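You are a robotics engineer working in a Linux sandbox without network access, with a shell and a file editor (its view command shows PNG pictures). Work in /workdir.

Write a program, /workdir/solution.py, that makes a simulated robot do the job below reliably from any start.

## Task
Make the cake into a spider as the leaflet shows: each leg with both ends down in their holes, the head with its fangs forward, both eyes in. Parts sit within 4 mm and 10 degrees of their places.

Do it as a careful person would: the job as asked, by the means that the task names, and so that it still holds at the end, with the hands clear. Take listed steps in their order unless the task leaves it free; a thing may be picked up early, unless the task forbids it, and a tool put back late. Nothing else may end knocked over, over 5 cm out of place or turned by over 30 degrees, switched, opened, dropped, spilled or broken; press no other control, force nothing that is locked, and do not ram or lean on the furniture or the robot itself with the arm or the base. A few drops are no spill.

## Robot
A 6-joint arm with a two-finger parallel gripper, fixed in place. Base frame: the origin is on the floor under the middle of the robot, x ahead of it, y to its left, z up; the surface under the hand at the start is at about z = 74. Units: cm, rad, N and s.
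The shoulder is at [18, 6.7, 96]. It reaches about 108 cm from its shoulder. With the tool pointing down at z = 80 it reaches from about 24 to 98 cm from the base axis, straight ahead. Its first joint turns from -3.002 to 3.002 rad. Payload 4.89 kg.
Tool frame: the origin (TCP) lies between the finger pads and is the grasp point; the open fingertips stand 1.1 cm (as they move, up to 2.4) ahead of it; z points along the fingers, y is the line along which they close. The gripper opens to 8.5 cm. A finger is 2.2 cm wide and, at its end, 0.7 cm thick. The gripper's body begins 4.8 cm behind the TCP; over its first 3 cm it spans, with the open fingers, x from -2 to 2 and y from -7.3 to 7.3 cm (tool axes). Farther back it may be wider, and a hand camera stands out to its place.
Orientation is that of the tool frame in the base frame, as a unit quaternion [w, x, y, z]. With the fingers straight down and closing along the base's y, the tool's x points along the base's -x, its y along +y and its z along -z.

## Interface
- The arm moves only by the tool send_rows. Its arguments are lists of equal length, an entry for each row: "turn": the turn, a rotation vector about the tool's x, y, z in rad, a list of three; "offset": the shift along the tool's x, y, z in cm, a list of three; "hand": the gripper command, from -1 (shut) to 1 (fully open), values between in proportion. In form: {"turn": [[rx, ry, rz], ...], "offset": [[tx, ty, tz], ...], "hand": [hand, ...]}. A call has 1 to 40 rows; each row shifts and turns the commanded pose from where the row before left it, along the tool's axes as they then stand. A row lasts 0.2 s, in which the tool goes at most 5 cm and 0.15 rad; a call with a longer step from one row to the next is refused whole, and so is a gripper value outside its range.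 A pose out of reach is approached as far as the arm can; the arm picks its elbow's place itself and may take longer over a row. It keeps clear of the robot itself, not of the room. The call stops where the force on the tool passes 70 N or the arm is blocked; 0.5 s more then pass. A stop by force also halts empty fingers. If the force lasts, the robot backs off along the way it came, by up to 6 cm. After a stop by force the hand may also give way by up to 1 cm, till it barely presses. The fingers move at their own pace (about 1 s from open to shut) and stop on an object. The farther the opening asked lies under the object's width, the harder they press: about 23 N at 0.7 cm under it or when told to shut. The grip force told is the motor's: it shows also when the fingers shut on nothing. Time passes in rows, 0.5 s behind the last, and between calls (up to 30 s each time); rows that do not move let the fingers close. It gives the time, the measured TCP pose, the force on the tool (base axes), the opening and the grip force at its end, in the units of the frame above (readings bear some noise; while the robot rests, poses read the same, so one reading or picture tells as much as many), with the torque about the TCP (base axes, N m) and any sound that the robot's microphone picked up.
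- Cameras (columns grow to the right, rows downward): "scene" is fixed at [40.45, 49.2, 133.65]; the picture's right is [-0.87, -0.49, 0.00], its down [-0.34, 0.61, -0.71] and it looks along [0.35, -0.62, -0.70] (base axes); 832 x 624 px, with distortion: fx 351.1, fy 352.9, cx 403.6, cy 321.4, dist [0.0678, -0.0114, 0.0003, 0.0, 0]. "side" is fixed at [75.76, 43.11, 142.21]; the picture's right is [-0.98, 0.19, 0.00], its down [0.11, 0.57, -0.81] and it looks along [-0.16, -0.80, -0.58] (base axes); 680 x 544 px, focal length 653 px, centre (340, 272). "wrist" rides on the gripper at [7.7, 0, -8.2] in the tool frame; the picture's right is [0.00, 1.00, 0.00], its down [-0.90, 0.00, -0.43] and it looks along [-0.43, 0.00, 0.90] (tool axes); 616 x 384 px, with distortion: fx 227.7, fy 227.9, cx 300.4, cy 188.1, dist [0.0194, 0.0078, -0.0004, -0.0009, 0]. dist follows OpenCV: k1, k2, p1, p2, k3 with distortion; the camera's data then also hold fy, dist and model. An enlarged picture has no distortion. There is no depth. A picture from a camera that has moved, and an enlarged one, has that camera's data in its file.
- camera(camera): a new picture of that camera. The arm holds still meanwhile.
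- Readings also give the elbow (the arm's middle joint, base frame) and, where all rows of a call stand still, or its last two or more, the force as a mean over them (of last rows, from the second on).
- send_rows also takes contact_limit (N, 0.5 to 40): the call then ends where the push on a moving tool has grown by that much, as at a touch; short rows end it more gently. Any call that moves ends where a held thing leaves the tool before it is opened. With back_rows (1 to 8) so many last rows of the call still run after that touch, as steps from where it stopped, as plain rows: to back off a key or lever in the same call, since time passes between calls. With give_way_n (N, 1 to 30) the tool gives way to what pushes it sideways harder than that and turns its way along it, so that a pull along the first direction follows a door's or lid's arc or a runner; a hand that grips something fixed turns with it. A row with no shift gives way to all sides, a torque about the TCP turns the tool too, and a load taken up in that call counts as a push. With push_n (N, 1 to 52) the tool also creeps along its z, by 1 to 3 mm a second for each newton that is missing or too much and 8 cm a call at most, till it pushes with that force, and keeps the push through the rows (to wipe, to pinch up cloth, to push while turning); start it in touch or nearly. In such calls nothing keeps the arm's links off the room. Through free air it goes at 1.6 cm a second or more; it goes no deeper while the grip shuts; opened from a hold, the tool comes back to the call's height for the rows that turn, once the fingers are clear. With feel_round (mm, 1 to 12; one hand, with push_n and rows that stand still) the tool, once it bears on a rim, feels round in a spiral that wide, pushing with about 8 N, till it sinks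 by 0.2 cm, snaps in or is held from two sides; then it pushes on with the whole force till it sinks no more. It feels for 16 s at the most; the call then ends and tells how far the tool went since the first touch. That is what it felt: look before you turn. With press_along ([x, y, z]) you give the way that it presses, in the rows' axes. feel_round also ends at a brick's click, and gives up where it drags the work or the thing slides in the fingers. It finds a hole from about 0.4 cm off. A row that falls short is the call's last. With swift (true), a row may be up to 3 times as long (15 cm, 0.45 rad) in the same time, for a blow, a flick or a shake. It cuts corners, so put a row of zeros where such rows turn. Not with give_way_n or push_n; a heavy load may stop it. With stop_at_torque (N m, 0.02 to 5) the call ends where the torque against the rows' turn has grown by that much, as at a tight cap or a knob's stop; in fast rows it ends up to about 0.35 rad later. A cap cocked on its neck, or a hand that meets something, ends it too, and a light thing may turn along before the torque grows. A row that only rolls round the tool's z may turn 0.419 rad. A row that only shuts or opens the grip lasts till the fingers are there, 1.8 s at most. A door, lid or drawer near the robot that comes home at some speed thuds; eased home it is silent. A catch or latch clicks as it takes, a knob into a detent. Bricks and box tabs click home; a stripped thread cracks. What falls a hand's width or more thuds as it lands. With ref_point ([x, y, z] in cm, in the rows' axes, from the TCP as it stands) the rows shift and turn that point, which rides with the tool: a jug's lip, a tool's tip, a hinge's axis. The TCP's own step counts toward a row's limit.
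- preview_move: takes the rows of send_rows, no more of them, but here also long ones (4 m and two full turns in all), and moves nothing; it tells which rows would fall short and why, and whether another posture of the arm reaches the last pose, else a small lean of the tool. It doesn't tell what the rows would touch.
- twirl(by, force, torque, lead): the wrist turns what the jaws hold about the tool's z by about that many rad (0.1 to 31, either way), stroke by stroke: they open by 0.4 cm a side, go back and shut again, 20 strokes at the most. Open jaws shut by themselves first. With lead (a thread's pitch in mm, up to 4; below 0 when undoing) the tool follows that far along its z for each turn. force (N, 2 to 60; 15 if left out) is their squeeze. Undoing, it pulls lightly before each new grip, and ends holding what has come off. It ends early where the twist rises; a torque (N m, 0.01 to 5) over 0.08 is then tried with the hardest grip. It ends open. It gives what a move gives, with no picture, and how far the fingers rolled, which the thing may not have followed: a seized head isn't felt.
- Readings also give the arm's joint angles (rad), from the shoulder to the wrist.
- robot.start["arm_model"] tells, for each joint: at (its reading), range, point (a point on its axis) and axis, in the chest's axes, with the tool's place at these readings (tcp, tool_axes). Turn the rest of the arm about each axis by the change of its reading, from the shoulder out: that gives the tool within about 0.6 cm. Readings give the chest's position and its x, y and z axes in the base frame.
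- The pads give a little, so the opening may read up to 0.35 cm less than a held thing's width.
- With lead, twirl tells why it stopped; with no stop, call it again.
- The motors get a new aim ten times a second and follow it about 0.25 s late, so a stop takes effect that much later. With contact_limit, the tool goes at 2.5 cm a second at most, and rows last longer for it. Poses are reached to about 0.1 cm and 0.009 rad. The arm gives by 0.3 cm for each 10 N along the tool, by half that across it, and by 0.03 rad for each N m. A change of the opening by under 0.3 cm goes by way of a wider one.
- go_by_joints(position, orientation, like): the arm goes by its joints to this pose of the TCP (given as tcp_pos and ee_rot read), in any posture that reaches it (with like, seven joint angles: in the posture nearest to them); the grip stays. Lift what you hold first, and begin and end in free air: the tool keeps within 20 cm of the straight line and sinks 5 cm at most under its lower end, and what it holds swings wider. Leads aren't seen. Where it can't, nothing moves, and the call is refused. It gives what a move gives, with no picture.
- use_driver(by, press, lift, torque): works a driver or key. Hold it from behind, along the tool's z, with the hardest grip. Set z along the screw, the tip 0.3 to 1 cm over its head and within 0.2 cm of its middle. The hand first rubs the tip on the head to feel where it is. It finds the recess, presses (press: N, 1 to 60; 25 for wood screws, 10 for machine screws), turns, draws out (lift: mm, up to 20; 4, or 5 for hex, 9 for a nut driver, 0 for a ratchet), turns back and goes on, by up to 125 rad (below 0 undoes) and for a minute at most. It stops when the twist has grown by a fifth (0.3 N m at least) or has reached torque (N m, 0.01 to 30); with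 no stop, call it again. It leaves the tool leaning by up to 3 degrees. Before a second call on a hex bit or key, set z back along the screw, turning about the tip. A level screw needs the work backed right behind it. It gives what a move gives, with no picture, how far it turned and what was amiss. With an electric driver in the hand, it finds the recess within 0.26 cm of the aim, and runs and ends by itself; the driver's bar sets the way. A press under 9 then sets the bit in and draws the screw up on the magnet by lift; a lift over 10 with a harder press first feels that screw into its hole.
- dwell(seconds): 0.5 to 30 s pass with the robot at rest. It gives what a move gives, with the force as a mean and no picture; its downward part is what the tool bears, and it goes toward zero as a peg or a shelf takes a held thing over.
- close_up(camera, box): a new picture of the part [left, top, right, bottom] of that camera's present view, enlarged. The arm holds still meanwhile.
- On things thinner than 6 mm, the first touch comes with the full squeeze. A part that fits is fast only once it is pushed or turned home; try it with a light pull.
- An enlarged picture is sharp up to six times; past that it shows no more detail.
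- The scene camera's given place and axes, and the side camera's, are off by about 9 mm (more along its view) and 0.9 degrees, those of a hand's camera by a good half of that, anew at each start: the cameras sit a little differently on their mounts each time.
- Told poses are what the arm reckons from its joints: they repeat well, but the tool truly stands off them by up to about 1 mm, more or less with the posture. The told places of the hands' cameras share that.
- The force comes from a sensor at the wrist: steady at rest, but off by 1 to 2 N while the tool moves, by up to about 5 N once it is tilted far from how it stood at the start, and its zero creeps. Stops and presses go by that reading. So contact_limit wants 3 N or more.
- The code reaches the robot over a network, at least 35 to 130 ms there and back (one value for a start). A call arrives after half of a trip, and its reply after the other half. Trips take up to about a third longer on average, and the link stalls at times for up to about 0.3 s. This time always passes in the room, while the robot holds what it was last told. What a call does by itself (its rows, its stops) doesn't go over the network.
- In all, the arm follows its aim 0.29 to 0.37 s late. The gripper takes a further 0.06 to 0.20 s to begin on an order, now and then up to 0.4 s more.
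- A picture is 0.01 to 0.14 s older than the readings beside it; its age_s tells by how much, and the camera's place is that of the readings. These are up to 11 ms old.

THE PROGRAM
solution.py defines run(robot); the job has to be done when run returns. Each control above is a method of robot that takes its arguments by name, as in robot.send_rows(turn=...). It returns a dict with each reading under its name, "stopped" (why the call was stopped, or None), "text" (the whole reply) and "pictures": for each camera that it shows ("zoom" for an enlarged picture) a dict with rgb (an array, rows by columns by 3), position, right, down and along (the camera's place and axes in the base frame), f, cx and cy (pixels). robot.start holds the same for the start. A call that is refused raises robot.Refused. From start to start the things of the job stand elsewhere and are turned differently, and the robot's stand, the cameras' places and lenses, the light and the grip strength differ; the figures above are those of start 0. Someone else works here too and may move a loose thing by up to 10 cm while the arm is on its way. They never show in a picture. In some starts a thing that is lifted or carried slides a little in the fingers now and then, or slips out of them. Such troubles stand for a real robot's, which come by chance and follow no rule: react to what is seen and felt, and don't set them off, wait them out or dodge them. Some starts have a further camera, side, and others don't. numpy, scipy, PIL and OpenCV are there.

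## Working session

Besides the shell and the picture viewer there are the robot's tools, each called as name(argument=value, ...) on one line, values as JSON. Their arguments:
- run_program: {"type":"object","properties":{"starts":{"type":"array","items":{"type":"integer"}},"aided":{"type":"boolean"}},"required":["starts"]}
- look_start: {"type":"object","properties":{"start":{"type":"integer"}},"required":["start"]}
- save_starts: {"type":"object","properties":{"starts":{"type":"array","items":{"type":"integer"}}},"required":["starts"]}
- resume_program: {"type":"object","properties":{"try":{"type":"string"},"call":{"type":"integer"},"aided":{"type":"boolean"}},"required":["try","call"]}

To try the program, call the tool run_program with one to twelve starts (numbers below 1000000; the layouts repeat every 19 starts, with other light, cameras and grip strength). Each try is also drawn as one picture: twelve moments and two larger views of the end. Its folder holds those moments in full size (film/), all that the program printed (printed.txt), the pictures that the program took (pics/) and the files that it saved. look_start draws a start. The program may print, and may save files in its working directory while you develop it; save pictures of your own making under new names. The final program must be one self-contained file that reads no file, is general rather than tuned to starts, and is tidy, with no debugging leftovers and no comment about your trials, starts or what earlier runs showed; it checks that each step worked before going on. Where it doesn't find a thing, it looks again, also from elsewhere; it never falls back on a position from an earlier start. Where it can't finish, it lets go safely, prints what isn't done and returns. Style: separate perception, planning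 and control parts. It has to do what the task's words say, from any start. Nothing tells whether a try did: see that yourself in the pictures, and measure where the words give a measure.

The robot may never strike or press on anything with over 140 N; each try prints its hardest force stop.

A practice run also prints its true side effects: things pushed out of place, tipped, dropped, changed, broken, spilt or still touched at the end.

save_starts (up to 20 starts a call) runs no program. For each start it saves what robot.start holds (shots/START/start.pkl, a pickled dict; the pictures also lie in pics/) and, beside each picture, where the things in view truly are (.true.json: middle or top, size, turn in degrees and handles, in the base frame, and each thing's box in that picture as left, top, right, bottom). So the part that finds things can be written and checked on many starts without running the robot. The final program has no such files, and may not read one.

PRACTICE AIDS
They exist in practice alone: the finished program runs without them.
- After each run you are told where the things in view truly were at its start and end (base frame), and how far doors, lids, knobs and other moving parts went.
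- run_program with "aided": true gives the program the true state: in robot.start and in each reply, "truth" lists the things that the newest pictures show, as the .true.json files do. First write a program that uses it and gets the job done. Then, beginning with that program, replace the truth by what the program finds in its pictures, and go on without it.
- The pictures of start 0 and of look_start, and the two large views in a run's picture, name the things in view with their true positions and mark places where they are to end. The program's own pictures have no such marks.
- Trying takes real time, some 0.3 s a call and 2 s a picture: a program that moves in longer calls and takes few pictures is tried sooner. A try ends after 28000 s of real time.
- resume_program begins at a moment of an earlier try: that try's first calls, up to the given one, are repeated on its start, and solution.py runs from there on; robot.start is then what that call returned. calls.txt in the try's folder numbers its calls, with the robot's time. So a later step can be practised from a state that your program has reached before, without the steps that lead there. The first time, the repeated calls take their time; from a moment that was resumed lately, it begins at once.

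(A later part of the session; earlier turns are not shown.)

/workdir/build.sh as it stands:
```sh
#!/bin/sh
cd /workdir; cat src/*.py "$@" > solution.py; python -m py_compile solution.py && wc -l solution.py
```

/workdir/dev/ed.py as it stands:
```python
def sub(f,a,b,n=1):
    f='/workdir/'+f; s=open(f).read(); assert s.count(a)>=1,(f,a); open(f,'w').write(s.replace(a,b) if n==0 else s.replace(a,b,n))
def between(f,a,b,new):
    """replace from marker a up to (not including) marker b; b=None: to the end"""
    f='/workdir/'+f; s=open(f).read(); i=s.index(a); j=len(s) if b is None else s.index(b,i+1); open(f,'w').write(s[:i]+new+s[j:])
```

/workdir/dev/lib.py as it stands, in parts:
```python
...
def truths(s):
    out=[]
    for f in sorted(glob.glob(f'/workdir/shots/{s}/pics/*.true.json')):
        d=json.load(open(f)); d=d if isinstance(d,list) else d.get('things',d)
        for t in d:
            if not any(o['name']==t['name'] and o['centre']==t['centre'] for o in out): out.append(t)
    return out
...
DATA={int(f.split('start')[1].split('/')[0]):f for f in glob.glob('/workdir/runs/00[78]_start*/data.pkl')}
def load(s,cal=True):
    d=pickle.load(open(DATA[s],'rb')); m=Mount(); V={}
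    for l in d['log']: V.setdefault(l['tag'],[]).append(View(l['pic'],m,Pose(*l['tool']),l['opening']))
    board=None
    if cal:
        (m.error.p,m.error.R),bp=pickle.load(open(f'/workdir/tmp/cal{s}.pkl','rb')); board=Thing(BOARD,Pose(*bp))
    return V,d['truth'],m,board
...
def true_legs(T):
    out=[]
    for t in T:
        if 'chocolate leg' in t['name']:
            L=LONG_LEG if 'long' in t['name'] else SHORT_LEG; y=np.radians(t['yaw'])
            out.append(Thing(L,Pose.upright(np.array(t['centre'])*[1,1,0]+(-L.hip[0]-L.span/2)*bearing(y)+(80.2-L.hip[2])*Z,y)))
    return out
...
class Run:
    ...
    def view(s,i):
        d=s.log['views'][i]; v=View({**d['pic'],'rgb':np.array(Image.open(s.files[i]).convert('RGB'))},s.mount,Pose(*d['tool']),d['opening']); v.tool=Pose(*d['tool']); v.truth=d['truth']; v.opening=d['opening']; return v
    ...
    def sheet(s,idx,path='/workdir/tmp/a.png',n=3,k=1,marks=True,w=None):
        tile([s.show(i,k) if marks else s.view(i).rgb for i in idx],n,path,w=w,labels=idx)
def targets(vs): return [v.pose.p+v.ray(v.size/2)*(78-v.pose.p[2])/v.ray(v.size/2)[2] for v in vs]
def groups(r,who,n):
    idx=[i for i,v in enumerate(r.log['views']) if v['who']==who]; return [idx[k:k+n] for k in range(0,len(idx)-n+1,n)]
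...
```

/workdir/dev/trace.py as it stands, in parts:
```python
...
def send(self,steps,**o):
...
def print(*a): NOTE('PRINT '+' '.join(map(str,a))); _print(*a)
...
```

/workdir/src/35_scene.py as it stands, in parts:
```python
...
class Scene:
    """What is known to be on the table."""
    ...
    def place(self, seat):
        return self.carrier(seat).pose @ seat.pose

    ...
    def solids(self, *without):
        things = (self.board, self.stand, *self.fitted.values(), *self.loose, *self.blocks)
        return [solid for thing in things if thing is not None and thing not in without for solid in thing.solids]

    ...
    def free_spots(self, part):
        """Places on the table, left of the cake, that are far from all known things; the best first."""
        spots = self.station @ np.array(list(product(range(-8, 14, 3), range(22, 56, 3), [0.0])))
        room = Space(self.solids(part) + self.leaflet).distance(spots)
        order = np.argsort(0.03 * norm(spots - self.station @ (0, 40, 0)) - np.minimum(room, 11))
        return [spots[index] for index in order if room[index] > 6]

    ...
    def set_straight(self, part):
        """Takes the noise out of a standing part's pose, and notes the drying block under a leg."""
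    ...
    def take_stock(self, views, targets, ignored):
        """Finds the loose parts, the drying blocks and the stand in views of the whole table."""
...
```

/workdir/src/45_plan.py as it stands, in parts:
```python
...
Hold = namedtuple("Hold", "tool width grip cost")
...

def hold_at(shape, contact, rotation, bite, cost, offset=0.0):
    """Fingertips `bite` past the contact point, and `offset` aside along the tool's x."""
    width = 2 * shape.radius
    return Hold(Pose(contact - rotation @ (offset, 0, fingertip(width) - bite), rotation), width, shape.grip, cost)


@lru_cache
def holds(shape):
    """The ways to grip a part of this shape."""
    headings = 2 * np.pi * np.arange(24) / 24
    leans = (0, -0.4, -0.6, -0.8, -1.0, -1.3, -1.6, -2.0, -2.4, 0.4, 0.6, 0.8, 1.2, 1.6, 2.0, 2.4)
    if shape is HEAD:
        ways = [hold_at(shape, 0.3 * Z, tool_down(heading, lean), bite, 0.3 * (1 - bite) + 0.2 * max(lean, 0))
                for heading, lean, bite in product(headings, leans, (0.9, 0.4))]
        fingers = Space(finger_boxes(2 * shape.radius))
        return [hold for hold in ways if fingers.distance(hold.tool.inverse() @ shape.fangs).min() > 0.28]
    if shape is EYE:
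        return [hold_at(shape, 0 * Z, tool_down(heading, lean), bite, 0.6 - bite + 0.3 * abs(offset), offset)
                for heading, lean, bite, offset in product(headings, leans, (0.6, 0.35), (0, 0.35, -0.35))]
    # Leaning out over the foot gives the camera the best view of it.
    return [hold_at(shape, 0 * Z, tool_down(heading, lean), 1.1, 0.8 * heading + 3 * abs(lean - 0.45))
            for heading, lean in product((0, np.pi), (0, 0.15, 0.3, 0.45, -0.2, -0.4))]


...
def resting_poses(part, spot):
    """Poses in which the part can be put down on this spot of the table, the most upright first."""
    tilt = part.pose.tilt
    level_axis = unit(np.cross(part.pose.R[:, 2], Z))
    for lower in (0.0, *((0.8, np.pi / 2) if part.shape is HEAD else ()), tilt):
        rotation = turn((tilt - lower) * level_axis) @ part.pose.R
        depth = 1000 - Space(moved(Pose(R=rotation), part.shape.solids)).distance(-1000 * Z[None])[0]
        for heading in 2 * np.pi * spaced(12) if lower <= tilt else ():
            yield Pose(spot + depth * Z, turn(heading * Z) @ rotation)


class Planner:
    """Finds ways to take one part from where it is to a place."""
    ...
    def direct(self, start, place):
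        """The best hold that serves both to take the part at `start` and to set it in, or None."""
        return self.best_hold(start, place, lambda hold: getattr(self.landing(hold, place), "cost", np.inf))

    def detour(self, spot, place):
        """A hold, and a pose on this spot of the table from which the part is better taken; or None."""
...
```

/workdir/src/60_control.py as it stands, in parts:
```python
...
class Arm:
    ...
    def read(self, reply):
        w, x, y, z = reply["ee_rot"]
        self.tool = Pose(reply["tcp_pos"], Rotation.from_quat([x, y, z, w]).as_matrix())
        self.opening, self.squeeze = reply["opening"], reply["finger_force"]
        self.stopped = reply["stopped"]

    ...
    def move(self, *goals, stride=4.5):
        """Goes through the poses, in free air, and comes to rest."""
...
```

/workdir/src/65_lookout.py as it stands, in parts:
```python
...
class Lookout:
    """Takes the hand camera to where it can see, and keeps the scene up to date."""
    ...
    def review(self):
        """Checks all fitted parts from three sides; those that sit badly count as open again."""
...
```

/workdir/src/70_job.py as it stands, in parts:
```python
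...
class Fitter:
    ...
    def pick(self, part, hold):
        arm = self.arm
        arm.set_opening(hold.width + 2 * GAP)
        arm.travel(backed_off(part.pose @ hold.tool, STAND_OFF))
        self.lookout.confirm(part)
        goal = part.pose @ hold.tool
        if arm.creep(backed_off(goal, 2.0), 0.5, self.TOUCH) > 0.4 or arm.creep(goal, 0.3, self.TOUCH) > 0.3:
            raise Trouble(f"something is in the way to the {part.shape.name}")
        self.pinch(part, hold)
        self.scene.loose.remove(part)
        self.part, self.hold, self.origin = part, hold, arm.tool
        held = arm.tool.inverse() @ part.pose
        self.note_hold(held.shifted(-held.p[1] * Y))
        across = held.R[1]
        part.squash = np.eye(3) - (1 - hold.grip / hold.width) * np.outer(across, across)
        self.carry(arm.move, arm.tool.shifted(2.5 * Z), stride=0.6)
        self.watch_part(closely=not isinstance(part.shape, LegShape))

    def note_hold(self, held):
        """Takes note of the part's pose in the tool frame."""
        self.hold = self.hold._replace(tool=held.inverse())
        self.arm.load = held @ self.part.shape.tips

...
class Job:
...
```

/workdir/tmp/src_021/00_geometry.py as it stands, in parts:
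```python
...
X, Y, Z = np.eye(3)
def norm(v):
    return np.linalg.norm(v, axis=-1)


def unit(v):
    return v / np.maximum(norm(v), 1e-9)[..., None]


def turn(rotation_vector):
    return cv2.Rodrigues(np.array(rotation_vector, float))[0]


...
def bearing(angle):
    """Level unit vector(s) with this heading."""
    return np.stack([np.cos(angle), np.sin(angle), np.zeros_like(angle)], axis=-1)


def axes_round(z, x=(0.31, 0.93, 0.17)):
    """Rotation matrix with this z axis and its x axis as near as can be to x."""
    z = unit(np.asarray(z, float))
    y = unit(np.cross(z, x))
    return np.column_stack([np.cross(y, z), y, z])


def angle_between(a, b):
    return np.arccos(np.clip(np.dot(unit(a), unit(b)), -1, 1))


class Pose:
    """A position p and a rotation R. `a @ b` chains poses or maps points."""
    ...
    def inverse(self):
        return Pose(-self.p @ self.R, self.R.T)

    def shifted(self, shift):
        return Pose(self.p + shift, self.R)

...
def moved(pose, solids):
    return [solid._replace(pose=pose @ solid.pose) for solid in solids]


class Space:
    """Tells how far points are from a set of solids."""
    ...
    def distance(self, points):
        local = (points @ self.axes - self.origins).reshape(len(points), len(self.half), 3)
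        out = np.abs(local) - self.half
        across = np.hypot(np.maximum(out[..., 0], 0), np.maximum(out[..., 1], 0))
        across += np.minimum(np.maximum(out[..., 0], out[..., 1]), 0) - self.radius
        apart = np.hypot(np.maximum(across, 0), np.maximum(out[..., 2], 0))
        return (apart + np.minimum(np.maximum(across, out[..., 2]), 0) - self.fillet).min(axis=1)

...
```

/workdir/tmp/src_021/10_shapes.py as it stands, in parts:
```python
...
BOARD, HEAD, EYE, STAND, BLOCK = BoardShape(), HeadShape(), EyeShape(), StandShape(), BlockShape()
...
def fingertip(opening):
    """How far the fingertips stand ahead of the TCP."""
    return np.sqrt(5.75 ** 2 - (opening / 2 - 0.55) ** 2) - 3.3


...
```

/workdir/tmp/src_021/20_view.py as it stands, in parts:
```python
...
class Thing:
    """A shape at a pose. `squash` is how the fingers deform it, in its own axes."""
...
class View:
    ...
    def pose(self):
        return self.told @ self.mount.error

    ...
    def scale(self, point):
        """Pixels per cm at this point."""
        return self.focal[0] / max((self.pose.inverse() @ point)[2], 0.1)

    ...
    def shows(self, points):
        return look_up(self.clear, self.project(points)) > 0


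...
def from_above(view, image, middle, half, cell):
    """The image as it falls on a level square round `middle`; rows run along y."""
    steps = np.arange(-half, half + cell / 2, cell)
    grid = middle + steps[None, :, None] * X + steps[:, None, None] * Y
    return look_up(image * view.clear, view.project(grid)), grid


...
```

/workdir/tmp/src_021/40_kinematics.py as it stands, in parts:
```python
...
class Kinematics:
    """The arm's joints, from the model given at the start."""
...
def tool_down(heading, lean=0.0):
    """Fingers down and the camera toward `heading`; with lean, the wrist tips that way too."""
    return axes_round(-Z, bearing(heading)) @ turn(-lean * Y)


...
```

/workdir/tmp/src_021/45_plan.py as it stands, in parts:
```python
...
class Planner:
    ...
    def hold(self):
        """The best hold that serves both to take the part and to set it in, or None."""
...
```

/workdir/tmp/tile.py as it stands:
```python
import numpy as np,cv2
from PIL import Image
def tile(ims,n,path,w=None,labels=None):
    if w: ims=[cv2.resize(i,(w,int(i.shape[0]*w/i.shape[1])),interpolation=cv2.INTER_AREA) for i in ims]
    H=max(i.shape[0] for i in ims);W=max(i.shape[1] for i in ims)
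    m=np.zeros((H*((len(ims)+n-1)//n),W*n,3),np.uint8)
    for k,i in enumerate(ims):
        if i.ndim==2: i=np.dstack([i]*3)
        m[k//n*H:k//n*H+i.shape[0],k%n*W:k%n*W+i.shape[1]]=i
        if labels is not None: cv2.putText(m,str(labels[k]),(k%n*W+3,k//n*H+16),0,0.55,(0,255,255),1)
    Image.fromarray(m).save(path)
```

```bash
cd /workdir && cat > dev/t_plan2.py <<'E'
exec(open('/workdir/dev/lib.py').read())
rng=np.random.default_rng(int(sys.argv[1]))
def scene_of(s):
    V,T,m,b=load(s); vs=V['board'][:1]+V['survey']; K=Kinematics(pickle.load(open(f'shots/{s}/start.pkl','rb')))
    sc=Scene(b); sc.take_stock(vs,targets(vs),[]); return K,sc,vs
def rest(shape,tilt,spot):
    R=turn(rng.uniform(0,7)*Z)@turn(tilt*X)@turn(rng.uniform(0,7)*Z)
    d=1000-Space(moved(Pose(R=R),shape.solids)).distance(-1000*Z[None])[0]; return Pose(spot+d*Z,R)
if __name__=='__main__':
 for s in sorted(DATA)[int(sys.argv[1])::4]:
    K,sc,vs=scene_of(s); sc.loose=[]
    for seat in sc.seats:
        if seat.shape in(HEAD,EYE) and seat.label!='left eye':
          for tilt in ((.8,1.45,np.pi) if seat.shape is HEAD else (1.72,1.72)):
            out=[]
            for k in range(5):
                while True:
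                    spot=sc.station@(rng.uniform(-18,17),rng.uniform(13,52),0)
                    if Space(sc.solids()+sc.leaflet).distance(spot[None]+Z)[0]>seat.shape.radius+1.5: break
                part=Thing(seat.shape,rest(seat.shape,tilt,spot)); sc.set_straight(part); sc.loose=[part]; t0=time.time(); txt=''
                for n in range(5):
                    pl=Planner(K,sc,part); h=pl.direct(part.pose,sc.place(seat)); d=lambda t:round(np.degrees(angle_between(t.R[:,2],-Z)))
                    if h: txt+=f'D{d(part.pose@h.tool)}/{d(h.tool)}'; break
                    dt=pl.detour(sc.free_spots(part)[0],sc.place(seat))
                    if dt is None: txt+=f'NONE{np.round(sc.station.inverse()@spot)[:2]}'; break
                    txt+=f's{d(part.pose@dt[0].tool)}/{d(dt[1]@dt[0].tool)}t{np.degrees(dt[1].tilt):.0f} '; part.pose=dt[1]; sc.set_straight(part)
                out.append(txt+(f'({time.time()-t0:.0f}s)' if time.time()-t0>3 else '')); sc.loose=[]
            print(s,seat.label,round(np.degrees(tilt)),' | '.join(out),flush=True)
        sc.fitted[seat.label]=Thing(seat.shape,sc.place(seat))
E
(timeout 500 python dev/t_plan2.py 0 > tmp/p0.txt 2>&1 &  timeout 500 python dev/t_plan2.py 1 > tmp/p1.txt 2>&1; wait); cat tmp/p0.txt tmp/p1.txt
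```

```text
0 head 46 D26/23 | D33/23 | D30/23 | D23/23 | D26/23
0 head 83 D42/46 | s25/35t46 D26/23 | s9/29t46 D23/23 | D62/23 | s35/57t0 D0/0
0 head 180 NONE[ 1. 44.] | NONE[ 7. 49.] | NONE[14. 51.] | NONE[16. 50.] | NONE[13. 45.]
0 right eye 99 D53/46 | s7/7t99 D53/46 | s7/7t99 D53/46(3s) | s7/7t99 D53/46(3s) | s41/57t0 D0/0(3s)
0 right eye 99 D53/46 | s41/57t0 D0/0(5s) | s7/7t99 D53/46 | NONE[-18.  27.] | s7/7t99 D53/46(3s)
7 head 46 D24/23 | D27/23 | D25/23 | D13/34 | D23/23
7 head 83 D53/34 | D39/46 | D50/34 | s25/50t46 D26/23 | D49/34
7 head 180 NONE[-1. 19.] | NONE[-1. 52.] | NONE[ 5. 49.] | NONE[17. 43.] | NONE[13. 16.]
7 right eye 99 s7/7t99 D53/46 | s7/7t99 D53/46 | D53/46 | s7/7t99 D53/46 | D53/46
7 right eye 99 s7/7t99 D53/46 | NONE[ 1. 45.] | s7/7t99 D53/46 | NONE[-11.  47.](3s) | D53/46
13 head 46 s1/46t0 D0/0 | D29/23 | D22/34 | D12/34 | D26/23
13 head 83 s29/57t0 D0/0 | D37/46 | NONE[-11.  50.] | s26/57t0 D0/0 | s9/29t46 D27/23
13 head 180 NONE[16. 46.] | NONE[ 9. 20.] | NONE[-14.  37.] | NONE[ 1. 46.] | NONE[ 7. 46.]
13 right eye 99 s7/7t99 D53/46 | NONE[-11.  38.] | s7/7t99 D53/46 | s7/7t99 D53/46 | s41/57t0 D0/0
13 right eye 99 s16/16t99 D53/46 | s7/7t99 D53/46 | D53/46 | s7/7t99 D53/46 | D53/46
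18 head 46 D23/23 | D27/23 | D46/0 | D23/23 | D23/23
18 head 83 D49/34 | D26/57 | NONE[-13.  42.] | s37/57t0 D0/0 | D26/57
18 head 180 NONE[12. 48.] | NONE[16. 16.] | NONE[15. 14.] | NONE[ 2. 44.] | NONE[ 8. 47.]
18 right eye 99 D53/46 | s16/16t99 D53/46 | s7/7t99 D53/46 | D53/46 | NONE[-14.  37.]
18 right eye 99 s7/7t99 D53/46 | s7/7t99 D53/46 | s7/7t99 D53/46 | s7/7t99 D53/46 | D53/46
3 head 46 D26/23 | D26/23 | D23/23 | D30/23 | NONE[-17.  34.]
3 head 83 D50/34 | D60/23 | s32/57t0 D0/0 | D42/46 | s30/57t0 D0/0
3 head 180 NONE[ 6. 49.] | NONE[17. 22.] | NONE[ 3. 46.] | NONE[16. 43.] | NONE[ 3. 49.]
3 right eye 99 NONE[-15.  32.](4s) | s7/7t99 D53/46 | s7/7t99 D53/46 | s16/16t99 D53/46 | s7/7t99 D53/46
3 right eye 99 s7/7t99 D53/46 | s41/57t0 D0/0 | s7/7t99 D53/46 | s7/7t99 D53/46(4s) | s7/7t99 D53/46
9 head 46 D29/23 | D25/23 | D23/23 | D25/23 | D46/0
9 head 83 NONE[ 6. 46.] | s39/46t0 D0/0 | s39/46t0 D0/0 | NONE[-2. 47.] | D60/23
9 head 180 NONE[-13.  28.] | NONE[-17.  44.] | NONE[-16.  51.] | NONE[-4. 50.] | NONE[16. 13.]
9 right eye 99 s7/7t99 D53/46 | s30/30t99 D53/46 | s16/16t99 D53/46 | NONE[-12.  32.] | D53/46
9 right eye 99 s39/39t99 D53/46 | s16/16t99 D53/46(4s) | D53/46 | D53/46 | NONE[-11.  32.](3s)
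14 head 46 D24/23 | D26/23 | D23/23 | D28/23 | D27/23
14 head 83 s33/57t0 D0/0 | D26/57 | s28/57t0 D0/0 | D35/57 | D37/46
14 head 180 NONE[16. 43.] | NONE[13. 48.] | NONE[13. 29.] | NONE[-5. 47.] | NONE[ 9. 49.]
14 right eye 99 s41/57t0 D0/0 | s7/7t99 D53/46 | s7/7t99 D53/46 | D53/46 | D53/46
14 right eye 99 s41/57t0 D0/0 | s7/7t99 D53/46 | s7/7t99 D53/46 | D53/46 | D53/46
```

```bash
cd /workdir && python - <<'E'
exec(open('/workdir/dev/lib.py').read())
for t in truths(0):
    if 'eye' in t['name'] or 'head' in t['name'] or 'leaflet' in t['name']: print(t)
exec(open('dev/ed.py').read())
sub('src/45_plan.py','''        ways = [hold_at(shape, 0.3 * Z, tool_down(heading, lean), bite, 0.3 * (1 - bite) + 0.2 * max(lean, 0))
                for heading, lean, bite in product(headings, leans, (0.9, 0.4))]
''','''        ways = [hold_at(shape, height * Z, tool_down(heading, lean), bite, 0.2 * max(lean, 0) + cost)
                for heading, lean in product(headings, leans)
                for height, bite, cost in ((0.3, 0.9, 0.0), (0.3, 0.4, 0.15), (-0.5, 0.4, 0.3))]
''')
sub('src/45_plan.py','''        return [hold_at(shape, 0 * Z, tool_down(heading, lean), bite, 0.6 - bite + 0.3 * abs(offset), offset)
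                for heading, lean, bite, offset in product(headings, leans, (0.6, 0.35), (0, 0.35, -0.35))]
''','''        across = [hold_at(shape, 0 * Z, tool_down(heading, lean), bite, 0.6 - bite + 0.3 * abs(offset), offset)
                  for heading, lean, bite, offset in product(headings, leans, (0.6, 0.35), (0, 0.35, -0.35))]
        length = shape.standing - shape.bottom      # from the pupil to the end of the peg
        lengthwise = [hold_at(shape, (length / 2 - shape.standing) * Z, axes_round(way, np.cross(side * Z, way)),
                              bite, 1.5 - bite, offset, length)
                      for way, side, bite, offset in product(bearing(headings), (1, -1), (0.4, 0.2), (0, 0.6, -0.6))]
        return across + lengthwise
''')
between('src/45_plan.py','def hold_at','@lru_cache\ndef holds','''def hold_at(shape, contact, rotation, bite, cost, offset=0.0, width=None):
    """Fingertips `bite` past the contact point, and `offset` aside along the tool's x."""
    width = width or 2 * shape.radius
    tool = Pose(contact - rotation @ (offset, 0, fingertip(width) - bite), rotation)
    return Hold(tool, width, width + shape.grip - 2 * shape.radius, cost)


''')
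sub('src/70_job.py',"self.note_hold(held.shifted(-held.p[1] * Y))","self.note_hold(held.shifted((hold.tool.inverse().p - held.p)[1] * Y))")
E
(timeout 500 python dev/t_plan2.py 0 > tmp/p0.txt 2>&1 &  timeout 500 python dev/t_plan2.py 1 > tmp/p1.txt 2>&1; wait); cat tmp/p0.txt tmp/p1.txt | grep -E "NONE|180"; grep -n "left eye\|right eye" runs/021_start2/trace.txt runs/021_start11/trace.txt | head -5
```

```text
{'name': 'chocolate spider head', 'centre': [46.2, -43.6, 75.8], 'size': [5.0, 5.0, 3.8], 'yaw': 17.0, 'tilt': 45, 'foot_top_z': [72.4, 79.1], 'box': [544, 252, 566, 270]}
{'name': 'sugar eye', 'centre': [33.3, -68.4, 75.5], 'size': [1.9, 1.9, 3.0], 'yaw': 3.0, 'tilt': 0, 'foot_top_z': [74.0, 77.0], 'box': [616, 228, 625, 238]}
{'name': 'sugar eye', 'centre': [25.5, -51.4, 75.5], 'size': [1.9, 1.9, 3.0], 'yaw': 155.0, 'tilt': 0, 'foot_top_z': [74.0, 77.0], 'box': [639, 264, 650, 275]}
0 head 180 s42/42t180 s42/48t90 D56/34 | s42/42t180 s42/48t90 D45/46 | s42/42t180 s42/42t180 s42/42t180 s42/42t180 s42/50t90 (5s) | s42/42t180 s42/49t90 D57/34 | s42/42t180 s42/50t90 D56/34
0 right eye 99 D53/46 | s41/57t0 D0/0 | s7/7t99 D53/46 | NONE[-18.  27.] | s7/7t99 D53/46
7 head 180 s42/42t180 s42/48t90 D56/34 | s42/42t180 s42/50t90 D58/34 | s42/42t180 s42/48t90 s33/57t0 D0/0(4s) | s42/42t180 s42/42t180 s42/42t180 s42/42t180 s42/42t180 (5s) | s42/42t180 s42/48t90 s44/46t0 D0/0(5s)
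13 head 180 s42/42t180 s42/42t180 s42/42t180 s42/42t180 s42/42t180 (4s) | s42/42t180 s42/48t90 s45/46t0 D0/0(4s) | s42/42t180 s42/48t90 D56/34 | s42/42t180 s42/50t90 s28/28t46 D29/23 | s42/42t180 s42/49t90 D57/34
18 head 83 D49/34 | D26/57 | NONE[-13.  42.] | s37/57t0 D0/0 | D26/57
18 head 180 s42/42t180 s42/42t180 s42/42t180 s42/42t180 s42/42t180 (5s) | s42/42t180 s42/50t90 s37/57t0 D0/0(3s) | s42/42t180 s42/42t180 s42/42t180 s42/42t180 s42/42t180 (5s) | s42/42t180 s42/48t90 D56/34 | s42/42t180 s42/48t90 s33/57t0 D0/0(4s)
3 head 46 D26/23 | D26/23 | D23/23 | D30/23 | NONE[-17.  34.]
3 head 180 s42/42t180 s42/42t180 s42/42t180 s42/42t180 s42/42t180 (4s) | s42/42t180 s42/49t90 D57/34 | s42/42t180 s42/49t90 D56/34 | s42/42t180 s42/48t90 D47/46 | s42/42t180 s42/48t90 s34/57t0 D0/0
3 right eye 99 NONE[-15.  32.] | s7/7t99 D53/46 | s7/7t99 D53/46 | s16/16t99 D53/46 | s7/7t99 D53/46
9 head 83 NONE[ 6. 46.] | s39/46t0 D0/0 | s39/46t0 D0/0 | NONE[-2. 47.] | D60/23
9 head 180 s42/42t180 s42/51t90 s38/57t0 D0/0(3s) | s42/42t180 s42/42t180 s42/42t180 s42/42t180 s42/42t180 (6s) | s42/42t180 s42/42t180 s42/42t180 s42/42t180 s42/42t180 (5s) | s42/42t180 s42/48t90 D48/46 | s42/42t180 s42/51t90 s48/46t0 D0/0(3s)
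14 head 180 s42/42t180 s42/48t90 D44/46 | s42/42t180 s42/42t180 s42/51t90 D56/34 | s42/42t180 s42/42t180 s42/42t180 s42/42t180 s42/42t180 (5s) | s42/42t180 s42/49t90 s44/46t0 D0/0(4s) | s42/42t180 s42/42t180 s42/42t180 s42/51t90 D48/46(5s)
runs/021_start2/trace.txt:193:== left eye t=529.3 call=277 from [ 49.6 -50.6  76.2] lean=0
runs/021_start2/trace.txt:203:PRINT left eye: the eye is no longer where it was
runs/021_start2/trace.txt:210:== left eye t=635.0 call=330 from [ 26.6 -35.   76.2] lean=0
runs/021_start2/trace.txt:229:PRINT right eye: no eye to take
runs/021_start2/trace.txt:234:PRINT right eye: no eye to take
```

```bash
cd /workdir && python - <<'E'
exec(open('dev/ed.py').read())
sub('src/45_plan.py',"level_axis = unit(np.cross(part.pose.R[:, 2], Z))","level_axis = unit(np.cross(part.pose.R[:, 2], Z)) if np.sin(tilt) > 0.1 else part.pose.R[:, 1]")
E
cat > dev/resume.py <<'E'

# ---- dev: go on from a resumed moment
RES=dict(start=START,done=DONE)
_lookout_init=Lookout.__init__
def _li(self,robot,arm):
    _lookout_init(self,robot,arm); arm.send(arm.REST); arm.move(arm.tool.shifted(3*Z))
Lookout.__init__=_li
_work=Job.work
def work(self):
    sc=self.scene
    for seat in sc.seats:
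        if RES['done'](seat.label): sc.fitted[seat.label]=Thing(seat.shape,sc.place(seat))
    sc.blocks=[Thing(BLOCK,Pose(p,R)) for p,R in BLOCKS]
    if sc.fitted: self.lookout.review()
    _work(self)
Job.work=work
_run2=run
def run(robot):
    class P:
        start=pickle.load(open(f"/workdir/shots/{RES['start']}/start.pkl",'rb'))
        def __getattr__(s,k): return getattr(robot,k)
    _run2(P())
E
cat > dev/mkres.py <<'E'
"""python dev/mkres.py START RUN 'lambda label: ...'"""
exec(open('/workdir/dev/lib.py').read())
r=Run(sys.argv[2]); T=[]
for i in groups(r,'survey',12)[0]:
    for t in r.log['views'][i]['truth']:
        if t['centre'] not in [o['centre'] for o in T]: T.append(t)
B=[((l.pose@Pose(l.shape.hip)).p.tolist(),l.pose.R.tolist()) for l in true_legs(T)]
open('/workdir/tmp/res.py','w').write(f'\nSTART={sys.argv[1]}; DONE={sys.argv[3]}; BLOCKS={B}\n'); print(len(B))
os.system('/workdir/build.sh dev/trace.py tmp/res.py dev/resume.py '+' '.join(sys.argv[4:]))
E
python dev/mkres.py 2 021_start2 'lambda l:l!="right eye"'; grep -n "" runs/021_start2/calls.txt | sed -n '345,356p' | cut -c1-150
```

```text
1820 solution.py
8
345:345 663.1 s close_up
346:346 664.9 s send_rows
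347:347 665.0 s close_up
348:348 667.6 s send_rows
349:349 669.5 s send_rows
350:350 672.3 s send_rows
351:351 672.4 s close_up
352:352 674.6 s send_rows
353:353 676.9 s send_rows
354:354 680.7 s send_rows
355:355 680.8 s close_up
356:356 686.2 s send_rows
```

resume_program(try="021_start2", call=354, aided=true)

```text
start 2: the program ran to its end; ended at 764 s after 38 calls; force stops 0; side effects: none; picture: runs/022_start2/film.png
truly, at the start (base frame, cm): long chocolate leg middle [84.8, 6.4, 80.2], turned 147.0 degrees; short chocolate leg middle [82.9, 1.9, 79.6], turned 147.0 degrees; long chocolate leg middle [79.6, -1.6, 80.2], turned 147.0 degrees; short chocolate leg middle [77.6, -6.1, 79.6], turned 147.0 degrees; long chocolate leg middle [46.0, -39.2, 80.2], turned 139.0 degrees; short chocolate leg middle [43.4, -43.3, 79.6], turned 139.0 degrees; long chocolate leg middle [39.7, -46.4, 80.2], turned 139.0 degrees; short chocolate leg middle [37.1, -50.6, 79.6], turned 139.0 degrees; chocolate spider head middle [37.2, -63.2, 75.9], turned 49.0 degrees; sugar eye middle [49.6, -50.5, 75.5], turned 143.0 degrees; sugar eye middle [26.7, -35.0, 75.5], turned 123.0 degrees; drying block middle [80.5, 0.6, 77.1], turned -123.0 degrees; cake board middle [61.0, -22.7, 78.4], turned -135.0 degrees; marker cap middle [88.9, 19.0, 74.5], turned 25.0 degrees
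truly, at the end (base frame, cm): long chocolate leg middle [62.1, -13.3, 80.2], turned 76.0 degrees; short chocolate leg middle [65.4, -15.8, 79.6], turned 49.0 degrees; long chocolate leg middle [68.9, -23.0, 80.2], turned -7.0 degrees; short chocolate leg middle [67.6, -19.0, 79.6], turned 21.0 degrees; long chocolate leg middle [61.2, -30.6, 80.2], turned -83.0 degrees; short chocolate leg middle [57.3, -29.4, 79.6], turned -111.0 degrees; long chocolate leg middle [51.5, -23.9, 80.2], turned -167.0 degrees; short chocolate leg middle [54.1, -27.2, 79.6], turned -139.0 degrees; chocolate spider head middle [57.2, -19.1, 80.6], turned -136.0 degrees; sugar eye middle [43.4, -55.1, 75.0], turned 132.0 degrees; sugar eye middle [56.2, -19.7, 82.8], turned 156.0 degrees; cake board middle [61.0, -22.7, 78.4], turned -135.0 degrees; drying block middle [80.5, 0.6, 77.1], turned -123.0 degrees; leaflet middle [80.1, -36.3, 87.3], turned -135.0 degrees; topper stand middle [33.2, -36.0, 75.1], turned -135.0 degrees; drying block middle [40.9, -44.3, 77.1], turned -131.0 degrees
Nothing is done: the cake is not clearly seen
```

```bash
cd /workdir && python - <<'E'
exec(open('dev/ed.py').read())
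sub('dev/resume.py',"_work=Job.work","""def _begin(self):
    self.camera.mount.error=Pose(*MOUNT); self.scene=Scene(Thing(BOARD,Pose(*BPOSE))); return self.scene
Lookout.begin=_begin
_work=Job.work""")
sub('dev/mkres.py',"BLOCKS={B}\\n'","BLOCKS={B}; MOUNT={[x.tolist() for x in f[\"mount\"]]}; BPOSE={[x.tolist() for x in f[\"pose\"]]}\\n'")
sub('dev/mkres.py',"B=[(","f=[f for f in r.fits if f['who']=='begin'][-1]\nB=[(")
E
python dev/mkres.py 2 021_start2 'lambda l:l!="right eye"'
```

```text
1823 solution.py
8
```

resume_program(try="021_start2", call=354, aided=true)

```text
start 2: the program ran to its end; ended at 1376 s after 413 calls; force stops 0; side effects: none; picture: runs/023_start2/film.png
truly, at the start (base frame, cm): long chocolate leg middle [84.8, 6.4, 80.2], turned 147.0 degrees; short chocolate leg middle [82.9, 1.9, 79.6], turned 147.0 degrees; long chocolate leg middle [79.6, -1.6, 80.2], turned 147.0 degrees; short chocolate leg middle [77.6, -6.1, 79.6], turned 147.0 degrees; long chocolate leg middle [46.0, -39.2, 80.2], turned 139.0 degrees; short chocolate leg middle [43.4, -43.3, 79.6], turned 139.0 degrees; long chocolate leg middle [39.7, -46.4, 80.2], turned 139.0 degrees; short chocolate leg middle [37.1, -50.6, 79.6], turned 139.0 degrees; chocolate spider head middle [37.2, -63.2, 75.9], turned 49.0 degrees; sugar eye middle [49.6, -50.5, 75.5], turned 143.0 degrees; sugar eye middle [26.7, -35.0, 75.5], turned 123.0 degrees; drying block middle [80.5, 0.6, 77.1], turned -123.0 degrees; cake board middle [61.0, -22.7, 78.4], turned -135.0 degrees; marker cap middle [88.9, 19.0, 74.5], turned 25.0 degrees
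truly, at the end (base frame, cm): long chocolate leg middle [62.1, -13.3, 80.2], turned 76.0 degrees; short chocolate leg middle [65.4, -15.8, 79.6], turned 49.0 degrees; long chocolate leg middle [68.9, -23.0, 80.2], turned -7.0 degrees; short chocolate leg middle [67.6, -19.0, 79.6], turned 21.0 degrees; long chocolate leg middle [61.2, -30.6, 80.2], turned -83.0 degrees; short chocolate leg middle [57.3, -29.4, 79.6], turned -111.0 degrees; long chocolate leg middle [51.5, -23.9, 80.2], turned -167.0 degrees; short chocolate leg middle [54.1, -27.2, 79.6], turned -139.0 degrees; chocolate spider head middle [57.2, -19.1, 80.6], turned -136.0 degrees; sugar eye middle [18.6, -48.9, 74.9], turned 150.0 degrees; sugar eye middle [56.2, -19.7, 82.8], turned 156.0 degrees; topper stand middle [33.2, -36.0, 75.1], turned -135.0 degrees; drying block middle [40.9, -44.3, 77.1], turned -131.0 degrees
right eye: the eye is not in the fingers
right eye: the eye is not in the fingers
right eye: the eye is not in the fingers
right eye: the eye is not in the fingers
right eye: the eye is not in the fingers
Not done: right eye
```

```bash
cd /workdir && cat runs/023_start2/trace.txt | cut -c1-200
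```

```text
  fit review cake board v0 q=0.78 d=[0.01 0.   0.  ] r=[0. 0. 0.]
  fit review short leg v0 q=0.92 d=[-0.09  0.01  0.01] r=[-0.2 -0.   0.3]
  fit review short leg v0 q=0.90 d=[-0.1   0.    0.05] r=[-0.2  0.7  0.2]
  fit review short leg v0 q=0.92 d=[-0.07 -0.01 -0.  ] r=[ 0.2 -0.1 -0.9]
  fit review short leg v0 q=0.88 d=[-0.06 -0.01  0.02] r=[ 0.2  0.8 -0.2]
  fit review long leg v0 q=0.94 d=[-0.1   0.01 -0.01] r=[-0.2  0.   0.1]
  fit review long leg v0 q=0.96 d=[-0.11 -0.02  0.02] r=[-0.1 -0.  -0.2]
  fit review long leg v0 q=0.95 d=[-0.08 -0.01 -0.03] r=[ 0.3  0.1 -0.6]
  fit review long leg v0 q=0.97 d=[-0.07 -0.03 -0.  ] r=[ 0.2  0.1 -0.6]
  fit review head v0 q=0.89 d=[ 0.04  0.03 -0.01] r=[-0.2 -1.  -1. ]
  fit review eye v0 q=1.00 d=[0.07 0.04 0.02] r=[ 0.   0.1 -0.1]
  fit spot_stand topper stand v3 q=1.00 d=[-0.19  0.    0.01] r=[0.  0.  0.9]
survey: eye [ 43.  -55.5  75.1] t96 stand=True
  fit inspect eye v15 q=0.93 d=[ 0.02  0.01 -0.04] r=[ 0.7 -2.4 -0.4]
inspect: eye [ 43.02 -55.48  75.13] t98
NOTE bare v18 [ 23. -58.  74.] False
NOTE bare v19 [ 27. -62.  74.] False
NOTE bare v20 [ 18. -49.  74.] True
== shift eye t=761.9 call=45 from [ 43.  -55.5  75.1] to [ 18.4 -49.5  75.1] tilt 98 lean=8
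  opening 4.04 -> 4.0 sq=0.1 f=[0.7, 0.0, -0.2]
  fit confirm eye v21 q=0.86 d=[-0.    0.   -0.01] r=[ 0.4  0.  -0.1]
  creep(0.5, 4.0) left=[-0.07 -0.03 -0.02] rot=0.2 f=[0.2, 0.3, -0.2] sq=0.0
  creep(0.3, 4.0) left=[-0.04  0.08  0.05] rot=0.2 f=[0.5, 0.7, -0.3] sq=0.0
  opening 2.94 -> 2.88 sq=0.1 f=[0.3, 0.3, -0.7]
  mean squeeze 0.02
  opening 3.59 -> 3.6 sq=0.0 f=[0.1, 0.2, -0.7]
  opening 3.74 -> 3.72 sq=0.2 f=[0.3, 0.3, -1.0]
  fit confirm eye v22 q=0.90 d=[-0.04  0.08 -0.29] r=[ 0.5  0.1 -0.1]
  opening 2.94 -> 2.93 sq=0.0 f=[0.0, 0.4, -0.9]
  mean squeeze 0.06
  opening 3.59 -> 3.51 sq=0.0 f=[0.3, 0.6, -0.8]
  opening 3.74 -> 3.77 sq=0.1 f=[-0.2, 0.5, -1.0]
  fit confirm eye v23 q=0.90 d=[-0.   -0.   -0.02] r=[ 0.4  0.  -0. ]
  opening 2.91 -> 2.95 sq=0.0 f=[-0.3, 0.5, -0.9]
  mean squeeze 0.06
  opening 3.59 -> 3.56 sq=0.2 f=[0.0, 0.0, -1.0]
  opening 3.74 -> 3.77 sq=0.1 f=[0.0, 0.3, -0.9]
  fit confirm eye v24 q=0.90 d=[ 0.   -0.01  0.01] r=[ 0.2  0.  -0. ]
  opening 2.88 -> 2.84 sq=0.1 f=[0.3, 0.6, -0.8]
  mean squeeze 0.24
  opening 3.59 -> 3.56 sq=0.1 f=[0.3, 1.0, -0.8]
  opening 3.74 -> 3.77 sq=0.0 f=[0.1, 0.8, -0.4]
  fit confirm eye v25 q=0.90 d=[0.   0.01 0.  ] r=[ 0.2  0.  -0. ]
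  opening 2.85 -> 2.88 sq=0.2 f=[-0.1, 0.5, -0.3]
  mean squeeze 0.28
  held eye v26 q=0.03 d=[0. 0. 0.] r=[0. 0. 0.] z=77.61
PRINT right eye: the eye is not in the fingers
  opening 4.04 -> 4.07 sq=0.0 f=[0.3, 0.2, -1.1]
  fit spot_stand topper stand v27 q=1.00 d=[-0.19  0.    0.01] r=[0.  0.  0.9]
survey: eye [ 43.2 -55.3  75.1] t97 stand=True
  fit inspect eye v39 q=0.95 d=[ 0.    0.02 -0.04] r=[-0.3 -0.6 -1.8]
inspect: eye [ 43.2  -55.23  75.1 ] t98
NOTE bare v42 [ 23. -58.  74.] False
NOTE bare v43 [ 27. -62.  74.] False
NOTE bare v44 [ 18. -49.  74.] True
== shift eye t=903.2 call=143 from [ 43.2 -55.2  75.1] to [ 18.4 -49.5  75.1] tilt 98 lean=8
  opening 4.04 -> 4.07 sq=0.0 f=[0.3, -0.1, -0.5]
  fit confirm eye v45 q=0.86 d=[0.   0.01 0.01] r=[ 0.5  0.  -0.1]
  creep(0.5, 4.0) left=[-0.03  0.01  0.04] rot=0.1 f=[0.6, 0.4, -0.3] sq=0.1
  creep(0.3, 4.0) left=[-0.02 -0.02  0.04] rot=0.1 f=[0.3, -0.2, -0.6] sq=0.1
  opening 2.94 -> 2.95 sq=0.1 f=[0.1, 0.1, -0.3]
  mean squeeze 0.02
  opening 3.59 -> 3.56 sq=0.0 f=[0.2, 0.3, -0.4]
  opening 3.74 -> 3.77 sq=0.1 f=[0.2, 0.3, -0.8]
  fit confirm eye v46 q=0.90 d=[-0.02  0.02 -0.18] r=[ 0.5  0.1 -0.1]
  opening 2.94 -> 2.95 sq=0.0 f=[0.1, 0.6, -0.5]
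  mean squeeze 0.08
  opening 3.59 -> 3.56 sq=0.1 f=[0.2, 0.6, -0.4]
  opening 3.74 -> 3.77 sq=0.1 f=[-0.1, 0.6, -0.3]
  fit confirm eye v47 q=0.90 d=[-0.   -0.   -0.01] r=[ 0.4  0.  -0. ]
  opening 2.91 -> 2.88 sq=0.2 f=[0.0, 0.5, -0.3]
  mean squeeze 0.64
  held eye v48 q=0.03 d=[0. 0. 0.] r=[0. 0. 0.] z=77.49
PRINT right eye: the eye is not in the fingers
  opening 4.04 -> 4.07 sq=0.0 f=[-0.1, 0.9, -0.9]
  fit spot_stand topper stand v49 q=0.97 d=[-0.18  0.01  0.03] r=[0.  0.  0.9]
survey: eye [ 43.3 -55.2  75. ] t94 stand=True
  fit inspect eye v61 q=0.94 d=[ 0.09  0.05 -0.04] r=[ 1.5 -4.3 -1. ]
inspect: eye [ 43.3  -55.1   75.12] t98
NOTE bare v64 [ 23. -58.  74.] False
NOTE bare v65 [ 27. -62.  74.] False
NOTE bare v66 [ 18. -49.  74.] True
== shift eye t=1024.4 call=222 from [ 43.3 -55.1  75.1] to [ 18.4 -49.5  75.1] tilt 98 lean=8
  opening 4.04 -> 4.07 sq=0.1 f=[0.0, 0.0, -0.6]
  fit confirm eye v67 q=0.86 d=[-0.   -0.   -0.02] r=[ 0.4  0.  -0.1]
  creep(0.5, 4.0) left=[-0.09  0.07 -0.02] rot=0.1 f=[0.7, 0.3, 0.0] sq=0.0
  creep(0.3, 4.0) left=[-0.01 -0.08 -0.02] rot=0.1 f=[0.4, 0.0, 0.0] sq=0.0
  opening 2.94 -> 2.95 sq=0.0 f=[0.4, 0.1, -0.3]
  mean squeeze 0.06
  opening 3.59 -> 3.56 sq=0.0 f=[0.7, 0.2, -0.6]
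  opening 3.74 -> 3.77 sq=0.1 f=[0.6, 0.4, -0.6]
  fit confirm eye v68 q=0.90 d=[-0.02  0.08 -0.15] r=[ 0.4  0.  -0.1]
  opening 2.94 -> 2.95 sq=0.1 f=[0.6, 0.4, -0.9]
  mean squeeze 0.04
  opening 3.59 -> 3.56 sq=0.0 f=[0.7, 0.4, -0.8]
  opening 3.74 -> 3.77 sq=0.1 f=[1.0, 0.4, -0.8]
  fit confirm eye v69 q=0.90 d=[-0.  0. -0.] r=[ 0.3  0.  -0. ]
  opening 2.91 -> 2.88 sq=0.6 f=[0.7, 0.7, -0.4]
  mean squeeze 0.66
  held eye v70 q=0.06 d=[0. 0. 0.] r=[0. 0. 0.] z=77.58
PRINT right eye: the eye is not in the fingers
  opening 4.04 -> 4.05 sq=0.1 f=[0.1, 0.3, -1.5]
  fit spot_stand topper stand v71 q=1.00 d=[-0.18  0.02  0.03] r=[-0.   0.   0.9]
survey: eye [ 43.3 -55.1  75.1] t97 stand=True
  fit inspect eye v83 q=0.90 d=[ 0.05  0.02 -0.06] r=[ 0.3  0.1 -1.6]
inspect: eye [ 43.36 -55.01  75.12] t97
NOTE bare v86 [ 23. -58.  74.] False
NOTE bare v87 [ 27. -62.  74.] False
NOTE bare v88 [ 18. -49.  74.] True
== shift eye t=1144.6 call=301 from [ 43.4 -55.   75.1] to [ 18.4 -49.5  75.1] tilt 97 lean=7
  opening 4.04 -> 4.05 sq=0.1 f=[0.7, 0.9, 0.4]
  fit confirm eye v89 q=0.83 d=[0. 0. 0.] r=[ 0.2 -0.  -0. ]
  creep(0.5, 4.0) left=[-0.03  0.01  0.02] rot=0.5 f=[0.6, 0.5, -0.1] sq=0.2
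  creep(0.3, 4.0) left=[0.04 0.04 0.04] rot=0.4 f=[0.7, 0.2, -0.1] sq=0.1
  opening 2.94 -> 3.0 sq=1.0 f=[0.8, 0.6, 0.0]
  mean squeeze 0.96
  held eye v90 q=0.56 d=[0. 0. 0.] r=[0. 0. 0.] z=77.59
  held eye v91 q=0.76 d=[-0.02 -0.   -0.02] r=[ 0.3  0.2 11.5] z=78.45
  creep(0.1, 4.0) left=[-0.01  0.05  0.01] rot=0.3 f=[1.0, 0.0, 0.7] sq=0.7
  opening 4.04 -> 4.07 sq=0.1 f=[0.6, 0.0, 0.1]
  fit inspect eye v92 q=0.91 d=[-0.02 -0.07 -0.19] r=[-0.7 -0.4  0.7]
inspect: eye [ 18.54 -49.33  75.06] t97
== right eye t=1203.0 call=326 from [ 18.5 -49.3  75.1] lean=46
  opening 2.90 -> 2.88 sq=0.1 f=[0.0, 0.0, -0.8]
  fit confirm eye v95 q=0.82 d=[0.01 0.01 0.08] r=[-0. -0.  0.]
  creep(0.5, 4.0) left=[-0.03  0.06  0.06] rot=0.5 f=[0.2, 1.1, -2.1] sq=0.0
  creep(0.3, 4.0) left=[ 0.02 -0.05 -0.03] rot=0.2 f=[0.6, 1.3, -2.1] sq=0.0
  opening 1.79 -> 1.81 sq=0.7 f=[0.5, 1.1, -2.2]
  mean squeeze 0.54
  held eye v96 q=0.59 d=[0. 0. 0.] r=[0. 0. 0.] z=77.54
  held eye v97 q=0.26 d=[0. 0. 0.] r=[0. 0. 0.] z=89.44
PRINT right eye: the eye is not in the fingers
  creep(0.1, 4.0) left=[-0.07  0.04 -0.06] rot=0.3 f=[1.0, 1.1, -1.3] sq=1.1
  opening 2.90 -> 2.93 sq=0.1 f=[0.6, 0.9, -2.1]
  fit spot_stand topper stand v98 q=1.00 d=[-0.17 -0.01  0.01] r=[0.  0.  0.9]
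survey: eye [ 18.5 -49.3  75. ] t92 stand=True
  fit inspect eye v110 q=0.92 d=[ 0.1   0.01 -0.04] r=[ 0.4 -5.1 -1.4]
inspect: eye [ 18.53 -49.31  75.11] t97
== right eye t=1310.4 call=377 from [ 18.5 -49.3  75.1] lean=46
  opening 2.90 -> 2.93 sq=0.1 f=[0.0, 0.6, -0.3]
  fit confirm eye v113 q=0.80 d=[0.01 0.02 0.07] r=[-0.1 -0.   0. ]
  creep(0.5, 4.0) left=[ 0.   -0.02 -0.04] rot=0.4 f=[0.2, 1.3, -1.9] sq=0.1
  creep(0.3, 4.0) left=[-0.03  0.02  0.01] rot=0.2 f=[0.2, 0.9, -2.1] sq=0.0
  opening 1.79 -> 1.81 sq=0.0 f=[0.4, 1.1, -2.1]
  mean squeeze 0.08
  opening 2.45 -> 2.39 sq=0.1 f=[0.3, 1.3, -2.2]
  opening 2.60 -> 2.65 sq=0.1 f=[0.5, 1.4, -2.1]
  fit confirm eye v114 q=0.58 d=[-0.    0.02 -0.03] r=[ 0.1  0.  -0. ]
  opening 1.79 -> 1.83 sq=0.0 f=[0.7, 1.5, -2.0]
  mean squeeze 0.06
  opening 2.45 -> 2.44 sq=0.0 f=[0.2, 1.6, -2.2]
  opening 2.60 -> 2.65 sq=0.1 f=[0.1, 1.3, -2.0]
  fit confirm eye v115 q=0.58 d=[ 0. -0.  0.] r=[ 0.  0. -0.]
  opening 1.76 -> 1.76 sq=1.1 f=[0.0, 1.4, -2.1]
  mean squeeze 1.20
  held eye v116 q=0.53 d=[0. 0. 0.] r=[0. 0. 0.] z=77.64
  held eye v117 q=0.09 d=[0. 0. 0.] r=[0. 0. 0.] z=89.48
PRINT right eye: the eye is not in the fingers
  creep(0.1, 4.0) left=[-0.1  -0.03 -0.05] rot=0.2 f=[0.2, 1.2, -0.8] sq=1.0
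  opening 2.90 -> 2.88 sq=0.1 f=[0.2, 1.3, -1.6]
PRINT Not done: right eye
end t=1376.3 cpu=37
```

```bash
cd /workdir && sed -i 's/m=\[f for f in s.log\[.fits.\] if f\[.who.\]==.begin.\]; s.mount.error=Pose(\*(m or s.log\[.fits.\])\[-1\]\[.mount.\])/s.mount.error=Pose(*s.log["fits"][-1]["mount"])/' dev/lib.py && cat > /tmp/v.py <<'E'
exec(open('/workdir/dev/lib.py').read())
r=Run('023_start2'); print(len(r.files),len(r.log['views']))
r.sheet([18,19,20,22,26,90,96,97,117])
for i in (18,19,20):
    v=r.view(i); spot=np.array([[23,-58,74.],[27,-62,74],[18.4,-49.5,74]][i-18])
    red, _, blue = np.log(cv2.GaussianBlur(np.float32(v.rgb), (0, 0), 0.2 * v.scale(spot)) + 10).transpose(2, 0, 1)
    chart, grid = from_above(v, red - blue, spot, 5, 0.3); ins=norm(grid-spot)<5; print(v.shows(grid[ins]).mean(),chart[ins].min(),chart[ins].max())
E
python /tmp/v.py
```

```text
118 118
1.0 0.50465053 0.61000764
1.0 0.49227405 0.5927597
1.0 0.5197104 0.6218778
```

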